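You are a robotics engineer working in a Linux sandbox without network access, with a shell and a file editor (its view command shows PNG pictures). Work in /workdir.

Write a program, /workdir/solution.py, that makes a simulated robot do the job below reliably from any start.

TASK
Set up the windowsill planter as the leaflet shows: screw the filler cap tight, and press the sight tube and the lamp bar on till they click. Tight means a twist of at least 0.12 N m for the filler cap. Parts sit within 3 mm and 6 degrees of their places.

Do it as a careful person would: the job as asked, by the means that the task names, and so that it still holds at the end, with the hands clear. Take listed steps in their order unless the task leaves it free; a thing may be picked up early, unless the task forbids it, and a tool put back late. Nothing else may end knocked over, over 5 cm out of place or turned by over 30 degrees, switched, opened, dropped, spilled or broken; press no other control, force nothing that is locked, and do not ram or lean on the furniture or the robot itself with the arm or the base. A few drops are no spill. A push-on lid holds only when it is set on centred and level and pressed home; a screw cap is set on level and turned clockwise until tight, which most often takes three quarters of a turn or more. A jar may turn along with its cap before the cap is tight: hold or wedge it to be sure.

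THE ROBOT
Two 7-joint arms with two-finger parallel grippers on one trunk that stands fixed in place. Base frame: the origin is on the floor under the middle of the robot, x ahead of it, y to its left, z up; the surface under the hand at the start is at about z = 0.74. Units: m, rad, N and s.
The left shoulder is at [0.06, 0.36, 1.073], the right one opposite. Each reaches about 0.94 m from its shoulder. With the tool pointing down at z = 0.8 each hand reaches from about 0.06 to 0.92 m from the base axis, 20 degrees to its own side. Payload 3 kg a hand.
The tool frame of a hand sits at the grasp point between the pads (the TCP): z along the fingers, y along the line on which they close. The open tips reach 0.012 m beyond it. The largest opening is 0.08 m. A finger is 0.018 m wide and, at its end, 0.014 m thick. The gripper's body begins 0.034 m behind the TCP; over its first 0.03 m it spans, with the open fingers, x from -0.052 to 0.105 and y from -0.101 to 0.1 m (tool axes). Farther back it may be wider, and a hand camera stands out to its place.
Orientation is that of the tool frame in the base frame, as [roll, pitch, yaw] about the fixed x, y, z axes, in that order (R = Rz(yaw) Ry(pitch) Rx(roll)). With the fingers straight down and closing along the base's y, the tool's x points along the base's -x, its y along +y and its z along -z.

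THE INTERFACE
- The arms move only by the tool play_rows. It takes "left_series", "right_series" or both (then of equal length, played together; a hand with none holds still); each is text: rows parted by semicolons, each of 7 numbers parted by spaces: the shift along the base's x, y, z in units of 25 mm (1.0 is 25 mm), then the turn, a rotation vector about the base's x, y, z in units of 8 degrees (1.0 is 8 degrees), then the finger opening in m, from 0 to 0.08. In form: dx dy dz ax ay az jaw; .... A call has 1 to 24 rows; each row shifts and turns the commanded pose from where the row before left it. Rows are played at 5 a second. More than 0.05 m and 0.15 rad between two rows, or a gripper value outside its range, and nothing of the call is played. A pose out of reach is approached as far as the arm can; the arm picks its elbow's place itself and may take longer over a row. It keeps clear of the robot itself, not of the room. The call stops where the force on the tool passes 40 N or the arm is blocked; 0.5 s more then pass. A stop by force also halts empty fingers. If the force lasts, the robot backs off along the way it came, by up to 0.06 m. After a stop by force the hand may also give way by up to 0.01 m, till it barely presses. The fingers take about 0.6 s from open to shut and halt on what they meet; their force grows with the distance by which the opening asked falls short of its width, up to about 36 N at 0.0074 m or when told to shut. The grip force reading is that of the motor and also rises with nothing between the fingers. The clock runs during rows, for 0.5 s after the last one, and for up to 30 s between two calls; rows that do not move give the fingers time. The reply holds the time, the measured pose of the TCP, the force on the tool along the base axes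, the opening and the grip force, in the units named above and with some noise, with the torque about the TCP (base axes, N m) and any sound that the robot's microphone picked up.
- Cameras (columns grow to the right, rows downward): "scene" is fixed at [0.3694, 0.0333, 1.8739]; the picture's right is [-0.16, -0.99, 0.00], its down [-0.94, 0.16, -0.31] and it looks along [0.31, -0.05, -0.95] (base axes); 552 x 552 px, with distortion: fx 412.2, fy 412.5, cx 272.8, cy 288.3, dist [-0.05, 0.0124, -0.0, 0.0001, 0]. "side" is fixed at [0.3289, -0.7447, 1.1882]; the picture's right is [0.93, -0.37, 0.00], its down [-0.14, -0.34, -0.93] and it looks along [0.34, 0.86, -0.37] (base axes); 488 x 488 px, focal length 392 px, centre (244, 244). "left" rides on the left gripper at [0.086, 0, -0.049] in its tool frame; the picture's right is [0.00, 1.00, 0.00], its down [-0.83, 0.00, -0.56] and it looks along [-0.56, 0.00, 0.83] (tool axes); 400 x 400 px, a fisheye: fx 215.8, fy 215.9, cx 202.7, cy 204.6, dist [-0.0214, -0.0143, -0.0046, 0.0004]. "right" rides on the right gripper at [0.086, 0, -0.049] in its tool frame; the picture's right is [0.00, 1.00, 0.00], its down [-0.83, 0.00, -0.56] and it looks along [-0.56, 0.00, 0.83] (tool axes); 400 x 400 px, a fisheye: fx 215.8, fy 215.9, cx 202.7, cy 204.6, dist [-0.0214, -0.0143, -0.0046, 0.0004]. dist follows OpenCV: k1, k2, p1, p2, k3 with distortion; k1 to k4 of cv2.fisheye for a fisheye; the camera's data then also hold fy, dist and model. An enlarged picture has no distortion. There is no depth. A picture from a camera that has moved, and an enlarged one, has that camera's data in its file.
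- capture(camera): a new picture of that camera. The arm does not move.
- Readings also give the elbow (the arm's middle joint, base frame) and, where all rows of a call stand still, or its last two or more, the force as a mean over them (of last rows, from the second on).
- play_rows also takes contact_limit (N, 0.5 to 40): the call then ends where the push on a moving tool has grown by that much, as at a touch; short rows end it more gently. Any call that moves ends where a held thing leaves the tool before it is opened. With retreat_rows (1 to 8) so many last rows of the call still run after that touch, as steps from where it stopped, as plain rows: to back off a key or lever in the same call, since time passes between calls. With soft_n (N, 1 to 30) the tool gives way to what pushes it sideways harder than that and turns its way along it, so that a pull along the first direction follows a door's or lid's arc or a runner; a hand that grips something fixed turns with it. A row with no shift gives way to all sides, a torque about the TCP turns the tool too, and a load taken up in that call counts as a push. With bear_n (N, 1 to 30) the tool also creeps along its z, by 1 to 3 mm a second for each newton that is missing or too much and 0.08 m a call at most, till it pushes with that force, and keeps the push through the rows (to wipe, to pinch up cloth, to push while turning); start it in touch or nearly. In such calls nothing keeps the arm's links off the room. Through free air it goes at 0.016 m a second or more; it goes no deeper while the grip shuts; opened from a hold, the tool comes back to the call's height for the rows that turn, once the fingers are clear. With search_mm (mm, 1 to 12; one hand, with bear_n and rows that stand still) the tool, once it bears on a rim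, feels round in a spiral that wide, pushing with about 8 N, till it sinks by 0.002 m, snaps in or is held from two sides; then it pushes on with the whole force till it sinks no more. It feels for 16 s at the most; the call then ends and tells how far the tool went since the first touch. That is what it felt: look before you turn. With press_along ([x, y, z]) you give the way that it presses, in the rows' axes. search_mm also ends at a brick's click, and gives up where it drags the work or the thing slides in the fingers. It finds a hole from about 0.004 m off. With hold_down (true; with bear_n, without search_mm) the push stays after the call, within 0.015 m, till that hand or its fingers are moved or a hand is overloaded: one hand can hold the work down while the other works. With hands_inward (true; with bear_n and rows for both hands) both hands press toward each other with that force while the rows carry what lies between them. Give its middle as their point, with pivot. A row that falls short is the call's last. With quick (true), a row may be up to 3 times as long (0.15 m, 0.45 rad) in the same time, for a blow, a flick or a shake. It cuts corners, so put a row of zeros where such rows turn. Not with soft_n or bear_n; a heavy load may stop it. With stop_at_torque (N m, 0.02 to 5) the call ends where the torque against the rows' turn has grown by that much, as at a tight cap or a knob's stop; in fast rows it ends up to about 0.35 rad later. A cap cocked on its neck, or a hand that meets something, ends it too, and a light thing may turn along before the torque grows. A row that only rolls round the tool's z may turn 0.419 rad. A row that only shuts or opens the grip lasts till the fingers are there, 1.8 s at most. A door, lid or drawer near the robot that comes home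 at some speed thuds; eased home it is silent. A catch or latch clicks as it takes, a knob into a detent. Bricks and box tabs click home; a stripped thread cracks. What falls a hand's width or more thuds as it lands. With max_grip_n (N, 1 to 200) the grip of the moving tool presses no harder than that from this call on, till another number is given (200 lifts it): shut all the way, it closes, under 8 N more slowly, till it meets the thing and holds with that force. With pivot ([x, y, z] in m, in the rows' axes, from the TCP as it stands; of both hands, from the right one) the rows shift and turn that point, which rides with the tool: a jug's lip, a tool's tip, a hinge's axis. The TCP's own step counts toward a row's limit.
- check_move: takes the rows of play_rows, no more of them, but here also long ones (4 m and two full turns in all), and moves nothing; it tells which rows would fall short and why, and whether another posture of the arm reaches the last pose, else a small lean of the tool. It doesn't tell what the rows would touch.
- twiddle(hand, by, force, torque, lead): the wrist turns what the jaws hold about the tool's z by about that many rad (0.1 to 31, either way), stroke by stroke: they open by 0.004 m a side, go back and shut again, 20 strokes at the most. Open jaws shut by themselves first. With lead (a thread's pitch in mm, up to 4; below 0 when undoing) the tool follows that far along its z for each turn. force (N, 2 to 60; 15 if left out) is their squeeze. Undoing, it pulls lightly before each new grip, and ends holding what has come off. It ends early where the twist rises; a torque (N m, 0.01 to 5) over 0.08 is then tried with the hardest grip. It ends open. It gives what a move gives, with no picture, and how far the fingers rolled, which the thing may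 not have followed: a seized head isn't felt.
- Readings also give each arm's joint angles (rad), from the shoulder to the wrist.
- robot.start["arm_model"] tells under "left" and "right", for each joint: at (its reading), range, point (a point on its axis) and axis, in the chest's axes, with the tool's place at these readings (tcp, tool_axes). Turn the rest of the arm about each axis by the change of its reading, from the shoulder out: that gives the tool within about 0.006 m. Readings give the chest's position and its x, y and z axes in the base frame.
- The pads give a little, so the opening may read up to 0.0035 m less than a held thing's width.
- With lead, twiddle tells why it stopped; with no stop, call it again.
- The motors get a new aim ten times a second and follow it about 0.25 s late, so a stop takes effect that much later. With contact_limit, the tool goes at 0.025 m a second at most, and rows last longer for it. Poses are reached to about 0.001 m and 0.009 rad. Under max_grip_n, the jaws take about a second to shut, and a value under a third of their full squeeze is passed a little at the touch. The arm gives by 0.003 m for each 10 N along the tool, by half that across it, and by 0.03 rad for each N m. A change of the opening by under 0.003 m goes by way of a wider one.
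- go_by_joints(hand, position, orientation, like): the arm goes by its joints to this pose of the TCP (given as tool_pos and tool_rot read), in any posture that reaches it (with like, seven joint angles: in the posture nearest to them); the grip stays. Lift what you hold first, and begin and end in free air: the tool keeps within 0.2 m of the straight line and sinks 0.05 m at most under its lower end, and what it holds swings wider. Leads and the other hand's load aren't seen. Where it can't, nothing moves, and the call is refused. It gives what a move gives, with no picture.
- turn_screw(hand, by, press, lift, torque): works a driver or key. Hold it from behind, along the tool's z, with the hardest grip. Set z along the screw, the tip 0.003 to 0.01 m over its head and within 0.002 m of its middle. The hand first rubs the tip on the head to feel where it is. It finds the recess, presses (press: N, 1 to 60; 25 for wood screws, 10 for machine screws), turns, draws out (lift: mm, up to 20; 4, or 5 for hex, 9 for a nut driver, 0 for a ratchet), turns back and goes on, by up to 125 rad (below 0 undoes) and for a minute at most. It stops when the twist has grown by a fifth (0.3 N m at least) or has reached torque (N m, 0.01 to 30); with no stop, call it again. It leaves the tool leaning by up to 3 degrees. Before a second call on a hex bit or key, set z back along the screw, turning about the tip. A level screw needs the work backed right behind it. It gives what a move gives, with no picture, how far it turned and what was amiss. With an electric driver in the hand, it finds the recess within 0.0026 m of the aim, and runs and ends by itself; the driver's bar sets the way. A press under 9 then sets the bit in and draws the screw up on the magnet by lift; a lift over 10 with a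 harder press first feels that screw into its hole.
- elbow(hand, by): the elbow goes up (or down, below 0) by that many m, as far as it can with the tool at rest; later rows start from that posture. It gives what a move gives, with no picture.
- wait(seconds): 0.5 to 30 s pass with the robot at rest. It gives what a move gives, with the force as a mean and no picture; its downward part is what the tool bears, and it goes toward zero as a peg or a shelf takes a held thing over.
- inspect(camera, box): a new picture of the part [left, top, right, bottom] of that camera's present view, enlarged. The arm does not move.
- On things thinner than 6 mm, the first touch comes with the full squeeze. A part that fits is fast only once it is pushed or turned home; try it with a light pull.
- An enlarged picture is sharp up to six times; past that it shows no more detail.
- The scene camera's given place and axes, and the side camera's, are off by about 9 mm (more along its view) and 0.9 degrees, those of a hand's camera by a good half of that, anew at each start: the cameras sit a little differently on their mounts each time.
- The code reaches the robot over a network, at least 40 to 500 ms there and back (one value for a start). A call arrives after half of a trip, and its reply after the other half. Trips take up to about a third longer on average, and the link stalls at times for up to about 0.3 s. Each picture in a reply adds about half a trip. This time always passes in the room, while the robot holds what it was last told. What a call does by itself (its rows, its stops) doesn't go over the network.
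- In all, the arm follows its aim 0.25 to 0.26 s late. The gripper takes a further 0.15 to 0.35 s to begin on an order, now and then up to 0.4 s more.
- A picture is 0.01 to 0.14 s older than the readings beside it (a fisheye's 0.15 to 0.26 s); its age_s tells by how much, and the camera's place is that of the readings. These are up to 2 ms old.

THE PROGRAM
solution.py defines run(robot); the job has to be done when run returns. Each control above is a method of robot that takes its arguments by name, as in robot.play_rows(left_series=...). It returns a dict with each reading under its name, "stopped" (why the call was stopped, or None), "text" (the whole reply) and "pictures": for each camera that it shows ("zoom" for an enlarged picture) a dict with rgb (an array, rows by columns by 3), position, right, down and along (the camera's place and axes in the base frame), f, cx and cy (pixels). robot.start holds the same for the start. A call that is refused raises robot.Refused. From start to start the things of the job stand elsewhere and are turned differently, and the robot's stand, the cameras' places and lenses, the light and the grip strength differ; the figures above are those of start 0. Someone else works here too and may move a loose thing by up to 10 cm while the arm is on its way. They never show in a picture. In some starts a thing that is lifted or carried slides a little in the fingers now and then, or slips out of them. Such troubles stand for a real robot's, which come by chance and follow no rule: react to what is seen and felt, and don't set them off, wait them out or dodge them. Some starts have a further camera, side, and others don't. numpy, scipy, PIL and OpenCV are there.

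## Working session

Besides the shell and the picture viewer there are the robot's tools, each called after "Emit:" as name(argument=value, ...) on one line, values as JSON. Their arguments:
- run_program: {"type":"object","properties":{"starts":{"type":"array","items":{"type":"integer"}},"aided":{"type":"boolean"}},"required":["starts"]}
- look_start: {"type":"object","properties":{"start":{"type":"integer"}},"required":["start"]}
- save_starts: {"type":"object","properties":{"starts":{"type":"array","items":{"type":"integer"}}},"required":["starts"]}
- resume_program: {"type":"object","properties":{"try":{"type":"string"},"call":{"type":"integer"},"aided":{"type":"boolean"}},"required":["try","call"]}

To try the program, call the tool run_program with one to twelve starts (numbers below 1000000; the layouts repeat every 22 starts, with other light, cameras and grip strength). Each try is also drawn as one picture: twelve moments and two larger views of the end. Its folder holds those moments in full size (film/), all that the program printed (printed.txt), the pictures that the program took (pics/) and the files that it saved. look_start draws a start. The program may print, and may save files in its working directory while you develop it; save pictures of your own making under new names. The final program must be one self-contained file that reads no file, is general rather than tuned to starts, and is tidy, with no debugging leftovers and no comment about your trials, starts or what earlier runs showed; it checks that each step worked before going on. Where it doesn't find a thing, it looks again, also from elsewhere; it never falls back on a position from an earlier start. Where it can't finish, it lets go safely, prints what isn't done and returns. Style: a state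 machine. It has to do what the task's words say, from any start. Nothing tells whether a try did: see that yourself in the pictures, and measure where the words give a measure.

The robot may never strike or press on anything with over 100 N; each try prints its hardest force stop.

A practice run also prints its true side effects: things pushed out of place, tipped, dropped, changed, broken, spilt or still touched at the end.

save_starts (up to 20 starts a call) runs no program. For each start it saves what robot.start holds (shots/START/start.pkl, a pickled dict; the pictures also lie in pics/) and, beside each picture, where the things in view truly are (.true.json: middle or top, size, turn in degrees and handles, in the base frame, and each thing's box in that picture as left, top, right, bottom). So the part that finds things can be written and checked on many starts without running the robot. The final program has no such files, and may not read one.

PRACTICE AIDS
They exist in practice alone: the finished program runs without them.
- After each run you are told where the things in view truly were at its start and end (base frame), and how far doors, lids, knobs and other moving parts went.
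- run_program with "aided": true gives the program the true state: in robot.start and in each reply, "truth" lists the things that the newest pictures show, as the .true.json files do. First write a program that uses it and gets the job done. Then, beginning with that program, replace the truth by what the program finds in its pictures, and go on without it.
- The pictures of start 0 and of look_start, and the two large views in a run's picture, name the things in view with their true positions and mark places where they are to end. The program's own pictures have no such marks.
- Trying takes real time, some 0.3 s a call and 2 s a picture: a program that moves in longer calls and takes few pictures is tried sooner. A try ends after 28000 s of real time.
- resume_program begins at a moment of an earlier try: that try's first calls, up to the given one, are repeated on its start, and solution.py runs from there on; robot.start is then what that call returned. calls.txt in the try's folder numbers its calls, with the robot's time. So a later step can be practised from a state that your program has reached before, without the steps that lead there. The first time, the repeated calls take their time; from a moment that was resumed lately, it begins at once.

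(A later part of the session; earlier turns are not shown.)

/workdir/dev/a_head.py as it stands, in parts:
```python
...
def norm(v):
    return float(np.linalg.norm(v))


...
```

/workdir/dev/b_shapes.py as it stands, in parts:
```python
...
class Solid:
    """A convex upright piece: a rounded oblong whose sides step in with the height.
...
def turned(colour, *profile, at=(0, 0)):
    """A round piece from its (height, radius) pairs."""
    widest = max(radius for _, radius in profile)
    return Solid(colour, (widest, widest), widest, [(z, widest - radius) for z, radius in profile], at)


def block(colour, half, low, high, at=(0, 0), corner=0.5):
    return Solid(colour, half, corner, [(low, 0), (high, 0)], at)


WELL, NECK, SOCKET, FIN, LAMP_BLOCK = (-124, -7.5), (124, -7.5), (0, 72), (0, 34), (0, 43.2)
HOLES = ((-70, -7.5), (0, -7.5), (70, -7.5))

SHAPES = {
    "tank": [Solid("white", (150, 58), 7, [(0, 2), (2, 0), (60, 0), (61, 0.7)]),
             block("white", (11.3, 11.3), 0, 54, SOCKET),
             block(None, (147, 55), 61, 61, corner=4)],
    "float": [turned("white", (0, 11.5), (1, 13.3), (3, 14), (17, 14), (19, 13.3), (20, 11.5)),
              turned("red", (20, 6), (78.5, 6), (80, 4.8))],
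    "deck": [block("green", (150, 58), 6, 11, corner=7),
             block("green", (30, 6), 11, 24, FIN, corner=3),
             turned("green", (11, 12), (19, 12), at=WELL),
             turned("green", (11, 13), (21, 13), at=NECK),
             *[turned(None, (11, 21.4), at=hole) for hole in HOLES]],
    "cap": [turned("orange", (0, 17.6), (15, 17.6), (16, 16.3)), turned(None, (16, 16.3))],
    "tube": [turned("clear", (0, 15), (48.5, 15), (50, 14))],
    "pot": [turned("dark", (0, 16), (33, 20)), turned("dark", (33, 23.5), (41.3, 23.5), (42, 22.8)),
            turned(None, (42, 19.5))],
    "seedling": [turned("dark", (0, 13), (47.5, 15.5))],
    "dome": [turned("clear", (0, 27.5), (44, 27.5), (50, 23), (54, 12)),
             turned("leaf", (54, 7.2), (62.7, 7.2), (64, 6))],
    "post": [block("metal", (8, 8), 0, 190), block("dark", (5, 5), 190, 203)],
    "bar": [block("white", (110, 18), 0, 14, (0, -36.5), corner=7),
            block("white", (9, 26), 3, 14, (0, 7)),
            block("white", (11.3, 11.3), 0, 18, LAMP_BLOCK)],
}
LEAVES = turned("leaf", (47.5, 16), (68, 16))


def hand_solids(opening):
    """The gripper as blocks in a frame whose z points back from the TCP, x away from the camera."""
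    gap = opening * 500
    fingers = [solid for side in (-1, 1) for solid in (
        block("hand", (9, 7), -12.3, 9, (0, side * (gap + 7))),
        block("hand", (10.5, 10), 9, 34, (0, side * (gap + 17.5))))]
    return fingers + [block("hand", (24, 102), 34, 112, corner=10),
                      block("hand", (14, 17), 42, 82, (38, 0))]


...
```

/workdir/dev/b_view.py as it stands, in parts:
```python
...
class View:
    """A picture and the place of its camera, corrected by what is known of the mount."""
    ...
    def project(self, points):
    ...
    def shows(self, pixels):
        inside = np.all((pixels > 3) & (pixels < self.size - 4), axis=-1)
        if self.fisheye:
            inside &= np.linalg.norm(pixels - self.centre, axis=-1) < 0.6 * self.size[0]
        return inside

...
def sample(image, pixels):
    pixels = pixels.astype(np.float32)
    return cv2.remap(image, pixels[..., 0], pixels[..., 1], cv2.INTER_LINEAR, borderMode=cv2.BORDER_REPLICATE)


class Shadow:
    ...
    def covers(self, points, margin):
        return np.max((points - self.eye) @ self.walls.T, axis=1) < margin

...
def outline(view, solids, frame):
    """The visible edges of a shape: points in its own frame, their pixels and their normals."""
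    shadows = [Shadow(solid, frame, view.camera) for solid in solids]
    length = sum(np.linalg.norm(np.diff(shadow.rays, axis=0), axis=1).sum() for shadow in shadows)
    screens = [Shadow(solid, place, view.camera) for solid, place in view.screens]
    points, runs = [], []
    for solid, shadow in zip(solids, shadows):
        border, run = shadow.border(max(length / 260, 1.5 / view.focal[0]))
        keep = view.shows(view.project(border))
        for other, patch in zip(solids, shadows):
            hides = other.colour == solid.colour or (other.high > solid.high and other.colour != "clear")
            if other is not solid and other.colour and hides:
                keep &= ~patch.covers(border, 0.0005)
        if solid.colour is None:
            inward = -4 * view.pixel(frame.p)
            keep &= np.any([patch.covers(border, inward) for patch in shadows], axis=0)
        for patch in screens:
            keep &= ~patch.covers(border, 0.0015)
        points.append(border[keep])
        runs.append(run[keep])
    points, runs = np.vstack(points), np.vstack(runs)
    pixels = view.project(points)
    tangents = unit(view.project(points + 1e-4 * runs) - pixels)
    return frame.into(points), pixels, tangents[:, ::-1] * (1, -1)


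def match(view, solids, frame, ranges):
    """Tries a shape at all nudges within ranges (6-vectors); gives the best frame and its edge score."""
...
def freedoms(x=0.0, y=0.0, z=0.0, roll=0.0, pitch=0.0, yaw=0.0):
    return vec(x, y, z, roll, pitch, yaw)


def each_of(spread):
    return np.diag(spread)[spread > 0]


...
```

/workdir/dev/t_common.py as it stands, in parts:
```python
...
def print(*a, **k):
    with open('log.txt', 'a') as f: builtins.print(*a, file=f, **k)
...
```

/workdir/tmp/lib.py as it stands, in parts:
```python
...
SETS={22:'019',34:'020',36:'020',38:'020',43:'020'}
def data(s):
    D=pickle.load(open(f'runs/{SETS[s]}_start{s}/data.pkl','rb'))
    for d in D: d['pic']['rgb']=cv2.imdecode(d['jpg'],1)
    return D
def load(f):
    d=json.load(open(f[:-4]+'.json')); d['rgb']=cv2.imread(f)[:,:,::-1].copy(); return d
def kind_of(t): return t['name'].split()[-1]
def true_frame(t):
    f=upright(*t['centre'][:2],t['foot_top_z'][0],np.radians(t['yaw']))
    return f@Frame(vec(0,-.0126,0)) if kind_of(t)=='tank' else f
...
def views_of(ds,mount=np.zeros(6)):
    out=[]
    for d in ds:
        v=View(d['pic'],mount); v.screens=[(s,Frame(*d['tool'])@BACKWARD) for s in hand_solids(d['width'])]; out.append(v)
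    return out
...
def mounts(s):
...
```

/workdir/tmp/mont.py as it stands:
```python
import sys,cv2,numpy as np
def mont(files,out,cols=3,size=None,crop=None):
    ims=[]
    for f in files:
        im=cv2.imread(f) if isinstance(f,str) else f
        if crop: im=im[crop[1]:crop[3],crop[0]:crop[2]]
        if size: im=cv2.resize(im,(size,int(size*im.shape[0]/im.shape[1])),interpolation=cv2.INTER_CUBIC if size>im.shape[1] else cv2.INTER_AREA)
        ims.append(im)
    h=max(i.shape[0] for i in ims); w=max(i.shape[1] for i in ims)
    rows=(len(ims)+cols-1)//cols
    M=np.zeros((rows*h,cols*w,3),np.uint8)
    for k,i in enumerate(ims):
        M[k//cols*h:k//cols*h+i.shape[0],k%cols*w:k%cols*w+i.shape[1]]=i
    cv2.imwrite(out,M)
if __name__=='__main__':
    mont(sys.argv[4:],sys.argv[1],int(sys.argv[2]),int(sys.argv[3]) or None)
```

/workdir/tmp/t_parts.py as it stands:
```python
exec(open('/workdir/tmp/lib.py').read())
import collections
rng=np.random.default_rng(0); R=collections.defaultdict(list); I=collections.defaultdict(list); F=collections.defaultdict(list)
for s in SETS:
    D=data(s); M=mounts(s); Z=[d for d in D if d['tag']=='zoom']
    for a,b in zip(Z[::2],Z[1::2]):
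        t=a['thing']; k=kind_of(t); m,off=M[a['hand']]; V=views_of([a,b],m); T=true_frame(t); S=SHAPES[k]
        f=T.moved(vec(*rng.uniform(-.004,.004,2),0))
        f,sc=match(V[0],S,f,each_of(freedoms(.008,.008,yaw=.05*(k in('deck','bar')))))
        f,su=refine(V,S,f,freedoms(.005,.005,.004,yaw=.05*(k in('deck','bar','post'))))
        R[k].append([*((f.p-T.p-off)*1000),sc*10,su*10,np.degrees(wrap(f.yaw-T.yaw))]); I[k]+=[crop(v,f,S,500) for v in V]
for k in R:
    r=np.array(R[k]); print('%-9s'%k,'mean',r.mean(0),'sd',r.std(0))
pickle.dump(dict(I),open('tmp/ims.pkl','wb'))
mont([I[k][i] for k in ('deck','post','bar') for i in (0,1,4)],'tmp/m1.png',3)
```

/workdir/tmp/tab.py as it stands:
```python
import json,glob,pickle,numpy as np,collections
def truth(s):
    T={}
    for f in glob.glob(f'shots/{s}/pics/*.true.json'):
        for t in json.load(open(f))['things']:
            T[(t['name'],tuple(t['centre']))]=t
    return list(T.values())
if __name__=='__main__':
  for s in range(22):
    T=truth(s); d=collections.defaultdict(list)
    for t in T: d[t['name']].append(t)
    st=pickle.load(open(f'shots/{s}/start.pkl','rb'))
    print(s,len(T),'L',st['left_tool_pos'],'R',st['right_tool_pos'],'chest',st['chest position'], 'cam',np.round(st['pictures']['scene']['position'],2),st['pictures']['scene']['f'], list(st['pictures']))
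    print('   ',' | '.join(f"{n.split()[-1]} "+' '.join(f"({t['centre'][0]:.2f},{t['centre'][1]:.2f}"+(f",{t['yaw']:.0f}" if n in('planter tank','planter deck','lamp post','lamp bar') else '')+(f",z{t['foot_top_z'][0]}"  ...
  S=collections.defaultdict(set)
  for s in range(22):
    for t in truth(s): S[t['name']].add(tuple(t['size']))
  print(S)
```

View /workdir/tmp/m1.png

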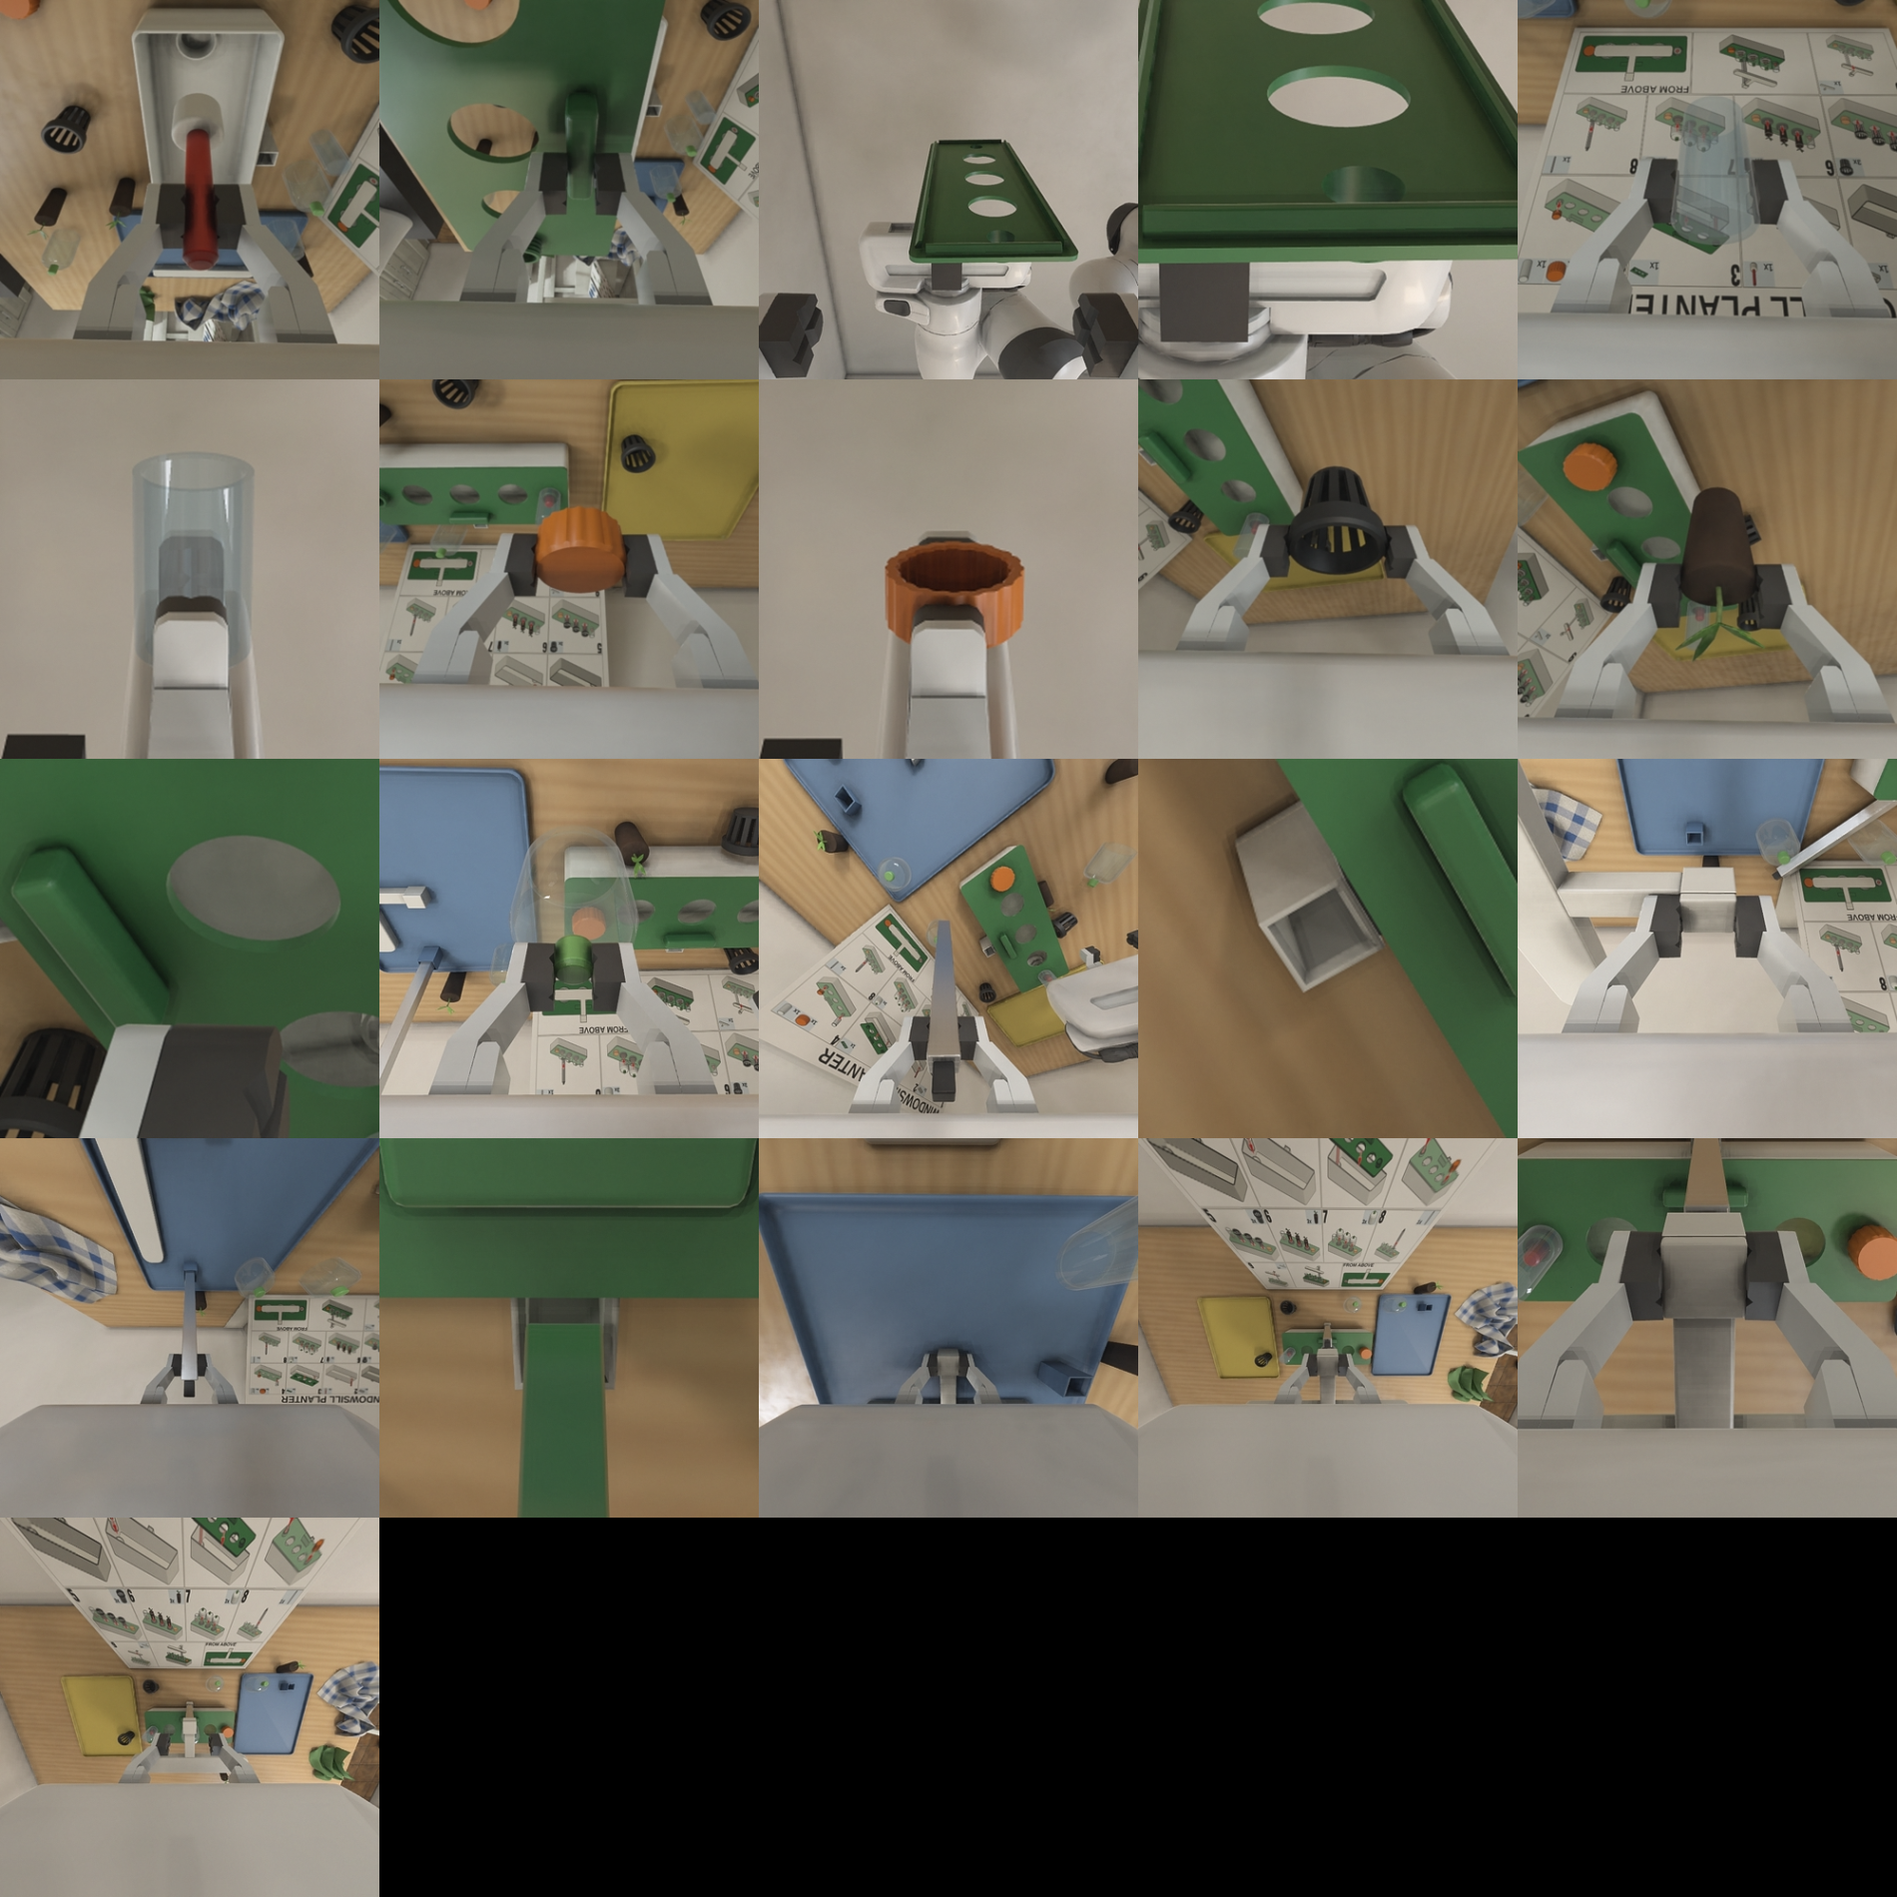

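```bash
cd /workdir; python3 - <<'E'
s=open('dev/b_shapes.py').read()
a=s.index('SHAPES = {'); b=s.index('def hand_solids')
s=s[:a]+'''SHAPES = {
    "tank": [Solid("white", (150, 58), 7, [(0, 2), (2, 0), (60, 0), (61, 0.7)]),
             block("white", (11.3, 11.3), 0, 54, SOCKET),
             block(None, (147, 55), 61, 61, corner=4)],
    "float": [turned("white", (0, 11.4), (2.4, 13.8), (20.6, 13.8), (21.6, 12.8)),
              turned("red", (22, 5.85), (78.2, 5.85), (79.8, 4.3))],
    "deck": [block("green", (149.8, 57.9), 7, 10.7, corner=8),
             block("green", (30, 6), 10.7, 24, FIN, corner=3),
             turned("green", (10.7, 12), (19, 12), at=WELL),
             turned("green", (10.7, 13), (21, 13), at=NECK),
             *[turned("hole", (z, 21.3), at=hole) for hole in HOLES for z in (6.7, 10.7)]],
    "cap": [turned("orange", (0, 17.4), (15, 17.4), (16, 16.4))],
    "tube": [turned("clear", (0, 15.1), (49, 15.1), (50, 14.3))],
    "pot": [turned("dark", (0, 16.8), (32.6, 20.6)), turned("dark", (32.6, 23.35), (41.2, 23.35), (42.5, 22))],
    "seedling": [turned("dark", (0, 12.2), (1, 13), (46.8, 15.5))],
    "dome": [turned("clear", (0, 27.55), (38, 27.55), (47, 25.3), (52.4, 16)),
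             turned("leaf", (52.4, 7.35), (62.5, 7.35), (64.5, 5.4))],
    "post": [block("metal", (7.9, 7.9), 0, 190.5), block("dark", (4.8, 4.8), 190.5, 203)],
    "bar": [block("white", (110, 17.8), 2, 10.2, (0, -36.4), corner=10.5),
            block("white", (9, 26), 1, 11.3, (0, 7)),
            block("white", (11, 11), 0.3, 17.5, LAMP_BLOCK)],
}
LEAVES = turned("leaf", (47, 16), (68, 16))


'''+s[b:]
open('dev/b_shapes.py','w').write(s)
s=open('dev/b_view.py').read()
s=s.replace("""            hides = other.colour == solid.colour or (other.high > solid.high and other.colour != "clear")
            if other is not solid and other.colour and hides:
                keep &= ~patch.covers(border, 0.0005)
""","""            if other is solid or other.colour is None:
                continue
            if other.colour == "hole":
                if solid.colour == "hole" and norm(other.at - solid.at) < 0.001:
                    keep &= patch.covers(border, 0.0)
            elif other.colour == solid.colour or (other.high > solid.high and other.colour != "clear"):
                keep &= ~patch.covers(border, 0.0005)
""")
open('dev/b_view.py','w').write(s)
E
cat >> tmp/lib.py <<'E'
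import tab
TILES=[22,34,36,38,43,25,26,27,29,37,41]
def folder(s): return f"runs/{'019' if s==22 else '020'}_start{s}"
def tiles(s): return [load(f) for f in sorted(glob.glob(folder(s)+'/pics/*_zoom.png'))[:6]]
def scene_of(s): return load(sorted(glob.glob(folder(s)+'/pics/*_scene.png'))[1])
def truth_of(s):
    if s in SETS: return data(s)[0]['truth']
    return tab.truth(s%22)
E
timeout 600 python3 tmp/t_parts.py
cat > tmp/t1.py <<'E'
exec(open('/workdir/tmp/lib.py').read())
def stitched(V,z=TABLE,res=.0022):
    xs=np.arange(1.2,.2,-res); ys=np.arange(.8,-.7,-res); P=np.stack(np.broadcast_arrays(xs[:,None],ys[None],z),-1)
    out=np.zeros(P.shape,np.float32)
    for v in V:
        u=v.project(P); ok=v.shows(u); out[ok]=sample(v.rgb,u)[ok]
    return out[:,:,::-1].astype(np.uint8)
mont([stitched([View(scene_of(s))]+[View(p) for p in tiles(s)]) for s in TILES[:9]],'tmp/m1.png',3)
E
timeout 100 python3 tmp/t1.py
```

```text
float     mean [-0.03  0.38 -0.17  9.57  9.68 -0.  ] sd [0.97 0.47 0.74 0.04 0.6  0.  ]
deck      mean [-0.32  0.35  1.33  9.49  8.62 -0.02] sd [0.7  0.49 0.28 0.06 0.43 0.19]
pot       mean [ 0.26  0.78 -0.79  9.53  9.17  0.  ] sd [0.83 0.46 0.49 0.14 0.8  0.  ]
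seedling  mean [-0.21  0.46  0.26  8.8   9.31  0.  ] sd [0.79 0.32 0.33 0.41 0.37 0.  ]
tube      mean [ 0.31  0.68 -0.65  7.96  9.1  -0.  ] sd [0.76 0.36 0.76 0.51 0.87 0.  ]
cap       mean [ 0.27  0.79 -0.37  8.48  8.81  0.  ] sd [0.49 0.06 0.25 0.26 0.27 0.  ]
dome      mean [-0.24  0.47  0.24  6.84  9.51  0.  ] sd [0.39 0.31 0.33 0.55 0.43 0.  ]
post      mean [-0.35  0.98 -0.04  7.37  8.28 -0.13] sd [0.35 0.32 0.31 0.18 0.44 0.44]
bar       mean [-0.38  0.54  0.01  9.67  8.75  0.02] sd [0.49 0.23 0.67 0.02 0.59 0.05]
```

View /workdir/tmp/m1.png

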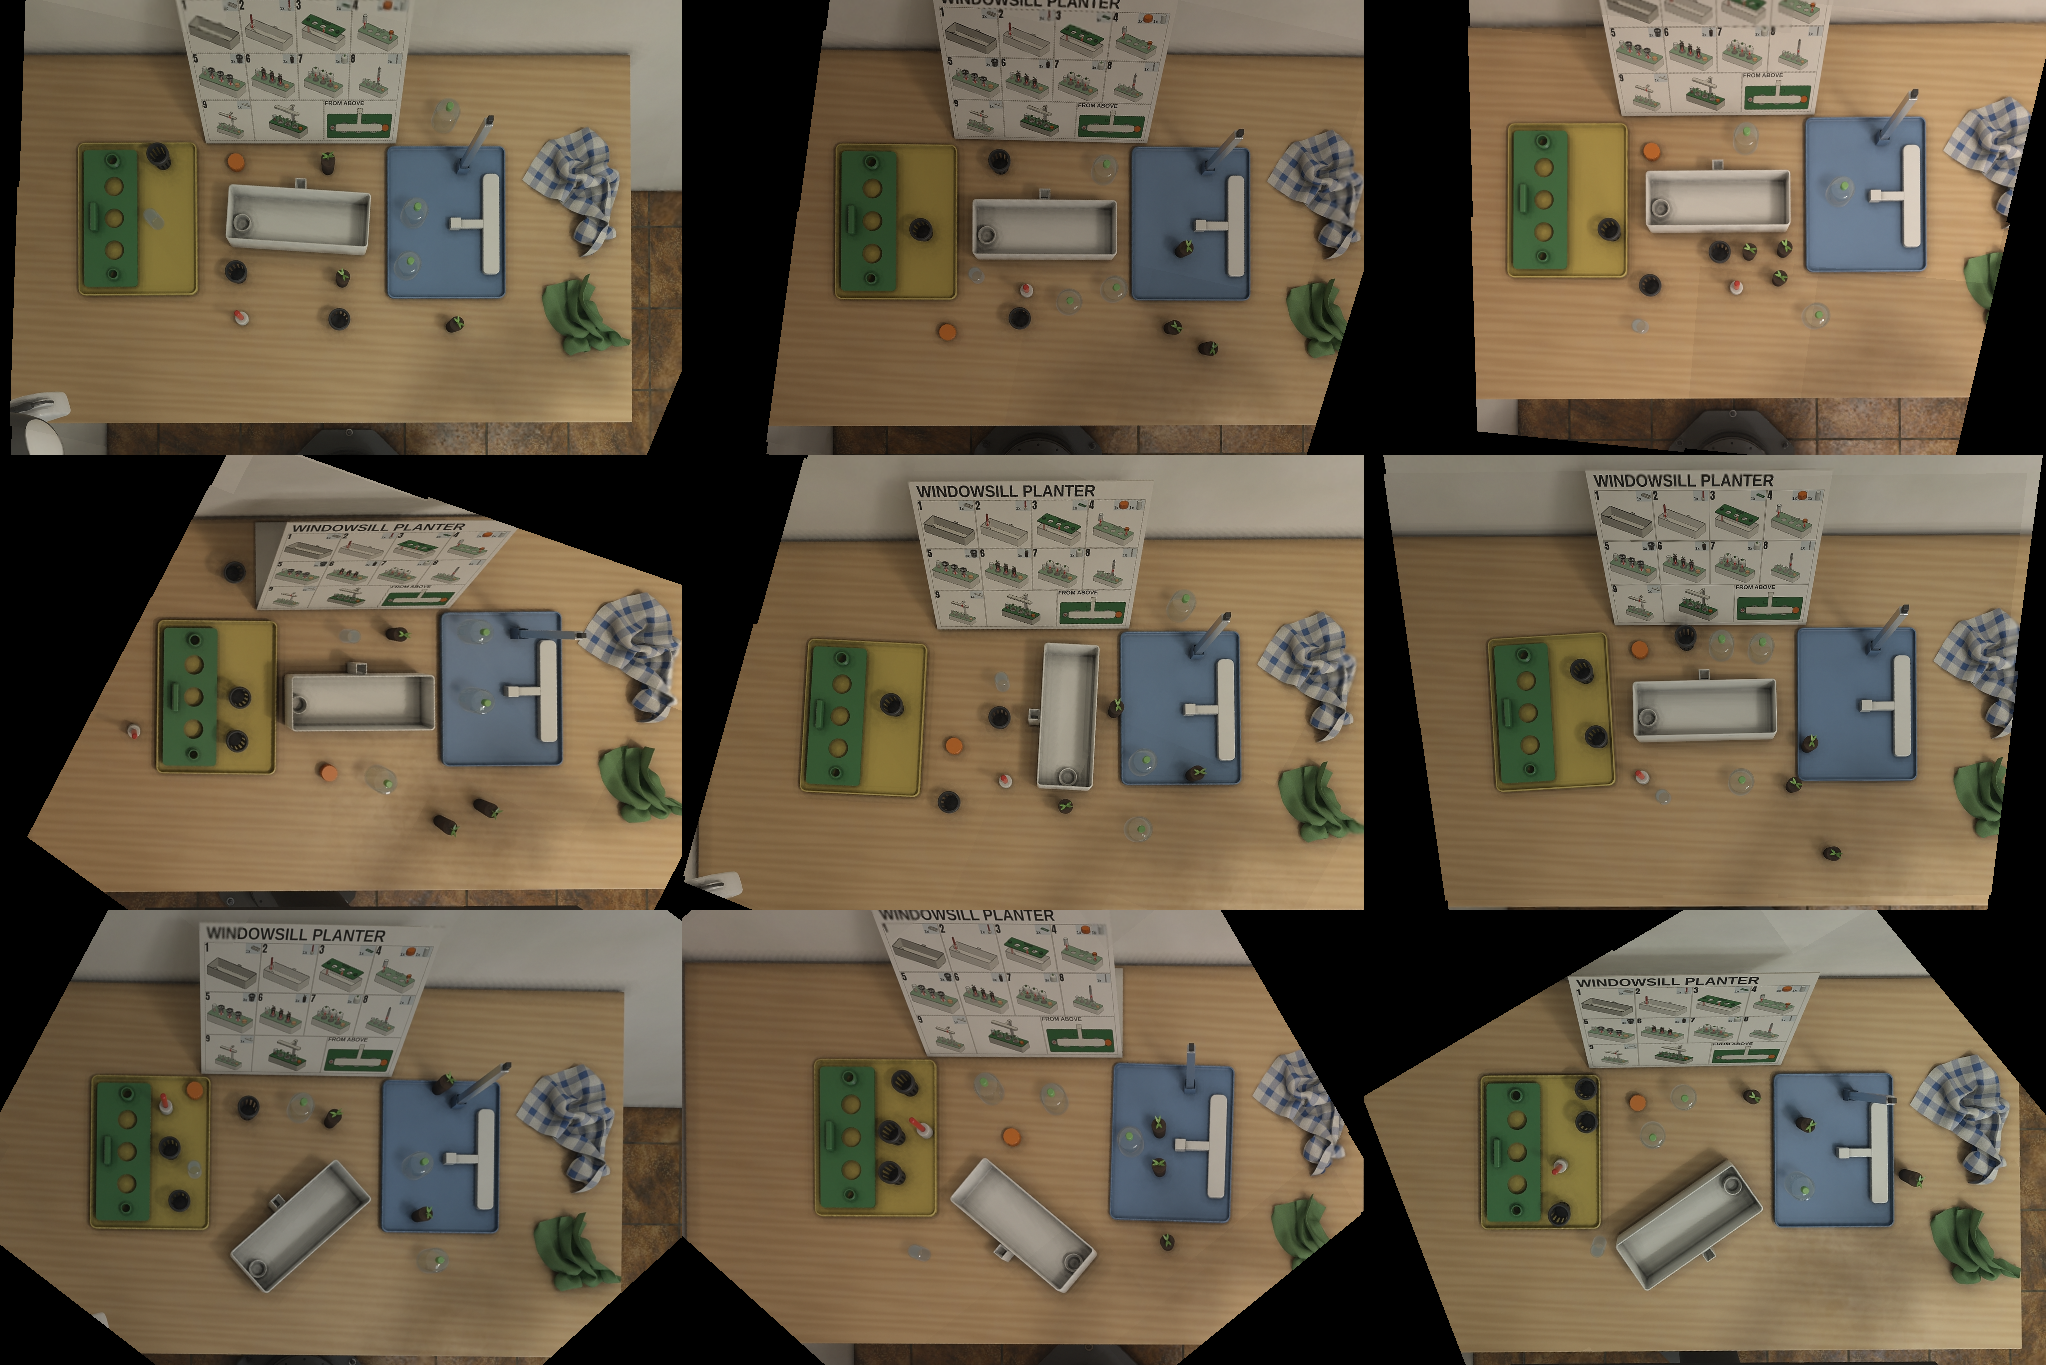

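```bash
cd /workdir; cat > tmp/t1.py <<'E'
exec(open('/workdir/tmp/lib.py').read())
import collections
C=collections.defaultdict(list)
def feat(c,wood): 
    l=np.log((c+8)/(wood+8)); return np.column_stack([l[:,0]-l[:,1],l[:,2]-l[:,1],l.mean(1)])
def woodof(rgb):
    c=rgb.reshape(-1,3); l=np.log(c+8); a=l[:,0]-l[:,1]; b=l[:,2]-l[:,1]
    ok=(a>.08)&(a<.45)&(b<-.15)&(b>-.55)&(c[:,1]>50); return np.median(c[ok],0)
rng=np.random.default_rng(0)
def disc(r0,r1,z,n=25):
    t=rng.uniform(0,6.28,n); r=np.sqrt(rng.uniform(r0**2,r1**2,n)); return np.column_stack([r*np.cos(t),r*np.sin(t),np.full(n,z)])/1000
PT=dict(float=[('red',disc(0,3.5,76)),('fwhite',disc(9,11,21))],cap=[('orange',disc(0,13,16))],pot=[('pot',disc(20.5,22,42))],seedling=[('plug',disc(0,10,25))],dome=[('knob',disc(0,4,63)),('dome',disc(14,22,25))],tube=[('tube',disc(0,10,30))],post=[('tenon',disc(0,3,199))],
 bar=[('bar',disc(0,10,10)+(0.05,-.036,0)),('blue',disc(0,8,0)+(0.06,.02,0))],deck=[('green',disc(0,10,11)+(.09,.035,0)),('green',disc(0,10,11)+(-.09,.035,0)),('yellow',disc(0,10,0)+(0,-.08,0))],tank=[('tank',disc(0,50,50)+(.04,0,0)),('tank',disc(0,45,50)+(-.09,0,0))])
def take(v,k,f,wood):
    for name,p in PT[k]:
        u=v.project(f.out(p)); ok=v.shows(u)
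        if ok.sum()>10: C[name+tag].append(feat(sample(v.smooth,u[None])[0][ok],wood))
for s in TILES:
    V=[View(p) for p in tiles(s)]; wood=woodof(np.vstack([v.rgb.reshape(-1,3) for v in V[:3]])); tag=''; print(s,wood,end='; ')
    C['wood'].append(feat(sample(V[1].smooth,V[1].project(disc(0,50,0,99)+(.31,.1,.74))[None])[0],wood))
    for t in truth_of(s):
        k=kind_of(t); T=true_frame(t); v=min(V,key=lambda v:np.abs(v.project(T.p)-v.size/2).max())
        f,sc=match(v,SHAPES[k],T,each_of(freedoms(.035,.035)))
        if sc>.5: take(v,k,f,wood)
for s in SETS:
    D=data(s); M=mounts(s); tag='_h'
    for h in HANDS:
        wood=woodof(np.vstack([d['pic']['rgb'].reshape(-1,3) for d in D if d['tag']=='cal' and d['hand']==h]).astype(float)); print(h,wood,end='; ')
        for d in D:
            if d['tag'] in('zoom','wide') and d['hand']==h: take(views_of([d],M[h][0])[0],kind_of(d['thing']),true_frame(d['thing']),wood)
            if d['tag']=='cal' and d['hand']==h: take(views_of([d],M[h][0])[0],'tank',[true_frame(t) for t in D[0]['truth'] if kind_of(t)=='tank'][0],wood)
print()
for k in sorted(C):
    c=np.vstack(C[k]); q=np.percentile(c,[3,50,97],axis=0); print('%-9s n=%3d'%(k,len(C[k])),'a',q[:,0],'b',q[:,1],'L',q[:,2])
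E
timeout 300 python3 tmp/t1.py
```

```text
22 [135. 111.  77.]; 34 [116.  91.  62.]; 36 [164. 129.  91.]; 38 [143. 115.  81.]; 43 [133. 106.  73.]; 25 [134. 109.  77.]; 26 [117.  97.  70.]; 27 [133. 106.  75.]; 29 [137. 117.  84.]; 37 [140. 112.  80.]; 41 [145. 115.  81.]; left [117.  93.  64.]; right [120.  95.  67.]; left [140. 114.  80.]; right [124. 105.  76.]; left [130. 105.  75.]; right [125. 103.  75.]; left [122.  95.  65.]; right [122.  97.  69.]; left [121.  97.  68.]; right [120. 100.  72.]; 
bar       n= 11 a [-0.18 -0.17 -0.16] b [0.22 0.24 0.26] L [0.41 0.45 0.48]
bar_h     n= 15 a [-0.18 -0.18 -0.17] b [0.23 0.25 0.26] L [0.43 0.56 0.62]
blue      n= 11 a [-0.38 -0.37 -0.31] b [0.42 0.47 0.48] L [-0.06 -0.02  0.05]
blue_h    n= 15 a [-0.4  -0.39 -0.37] b [0.45 0.48 0.49] L [-0.11  0.01  0.13]
dome      n= 33 a [-0.45 -0.1  -0.05] b [-0.16  0.1   0.42] L [-0.14 -0.01  0.15]
dome_h    n= 45 a [-0.48 -0.15 -0.05] b [-0.21  0.12  0.41] L [-0.11  0.05  0.22]
fwhite    n= 11 a [-0.16 -0.13  0.74] b [0.07 0.22 0.24] L [-0.5   0.2   0.33]
fwhite_h  n= 15 a [-0.15 -0.11  0.74] b [0.07 0.21 0.24] L [-0.57  0.24  0.44]
green     n= 21 a [-0.63 -0.61 -0.55] b [-0.15 -0.13 -0.1 ] L [-0.55 -0.5  -0.44]
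green_h   n= 30 a [-0.62 -0.6  -0.39] b [-0.16 -0.13  0.04] L [-0.64 -0.46 -0.15]
knob      n= 33 a [-0.47 -0.45 -0.36] b [-0.18 -0.15 -0.07] L [-0.13 -0.02  0.11]
knob_h    n= 45 a [-0.48 -0.46 -0.38] b [-0.22 -0.17 -0.07] L [-0.17  0.02  0.16]
orange    n= 11 a [0.24 0.33 0.36] b [-0.45 -0.4  -0.13] L [-0.32 -0.24 -0.03]
orange_h  n= 15 a [0.18 0.33 0.36] b [-0.41 -0.36 -0.04] L [-0.28 -0.17  0.23]
plug      n= 33 a [-0.43 -0.05  0.  ] b [-0.3   0.14  0.19] L [-1.15 -0.82 -0.09]
plug_h    n= 45 a [-0.07 -0.02  0.02] b [0.12 0.15 0.21] L [-1.04 -0.67 -0.46]
pot       n= 33 a [-0.19 -0.15 -0.08] b [0.   0.23 0.29] L [-0.95 -0.8  -0.49]
pot_h     n= 45 a [-0.19 -0.14 -0.03] b [-0.1   0.24  0.29] L [-0.94 -0.6  -0.19]
red       n= 11 a [0.53 0.73 0.78] b [0.1  0.16 0.22] L [-0.55 -0.4  -0.16]
red_h     n= 15 a [0.4  0.72 0.84] b [0.1  0.16 0.23] L [-0.65 -0.38  0.01]
tank      n= 22 a [-0.18 -0.16 -0.14] b [0.2  0.23 0.25] L [-0.21  0.26  0.37]
tank_h    n=100 a [-0.18 -0.16 -0.14] b [0.2  0.22 0.25] L [-0.4   0.19  0.4 ]
tenon     n= 11 a [-0.2  -0.17 -0.14] b [0.24 0.27 0.29] L [-0.71 -0.54 -0.41]
tenon_h   n= 15 a [-0.2  -0.18 -0.14] b [0.23 0.27 0.3 ] L [-0.82 -0.6  -0.44]
tube      n= 11 a [-0.22 -0.14 -0.1 ] b [0.   0.15 0.24] L [-0.1  -0.02  0.04]
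tube_h    n= 15 a [-0.2  -0.17 -0.11] b [0.09 0.19 0.24] L [-0.17 -0.03  0.12]
wood      n= 11 a [-0.04 -0.01  0.05] b [-0.02  0.01  0.1 ] L [-0.98  0.09  0.18]
yellow    n= 11 a [-0.21 -0.07 -0.05] b [-0.32 -0.3   0.24] L [-1.21 -0.18 -0.09]
yellow_h  n= 15 a [-0.15 -0.06 -0.03] b [-0.31 -0.28 -0.13] L [-0.7  -0.21 -0.  ]
```

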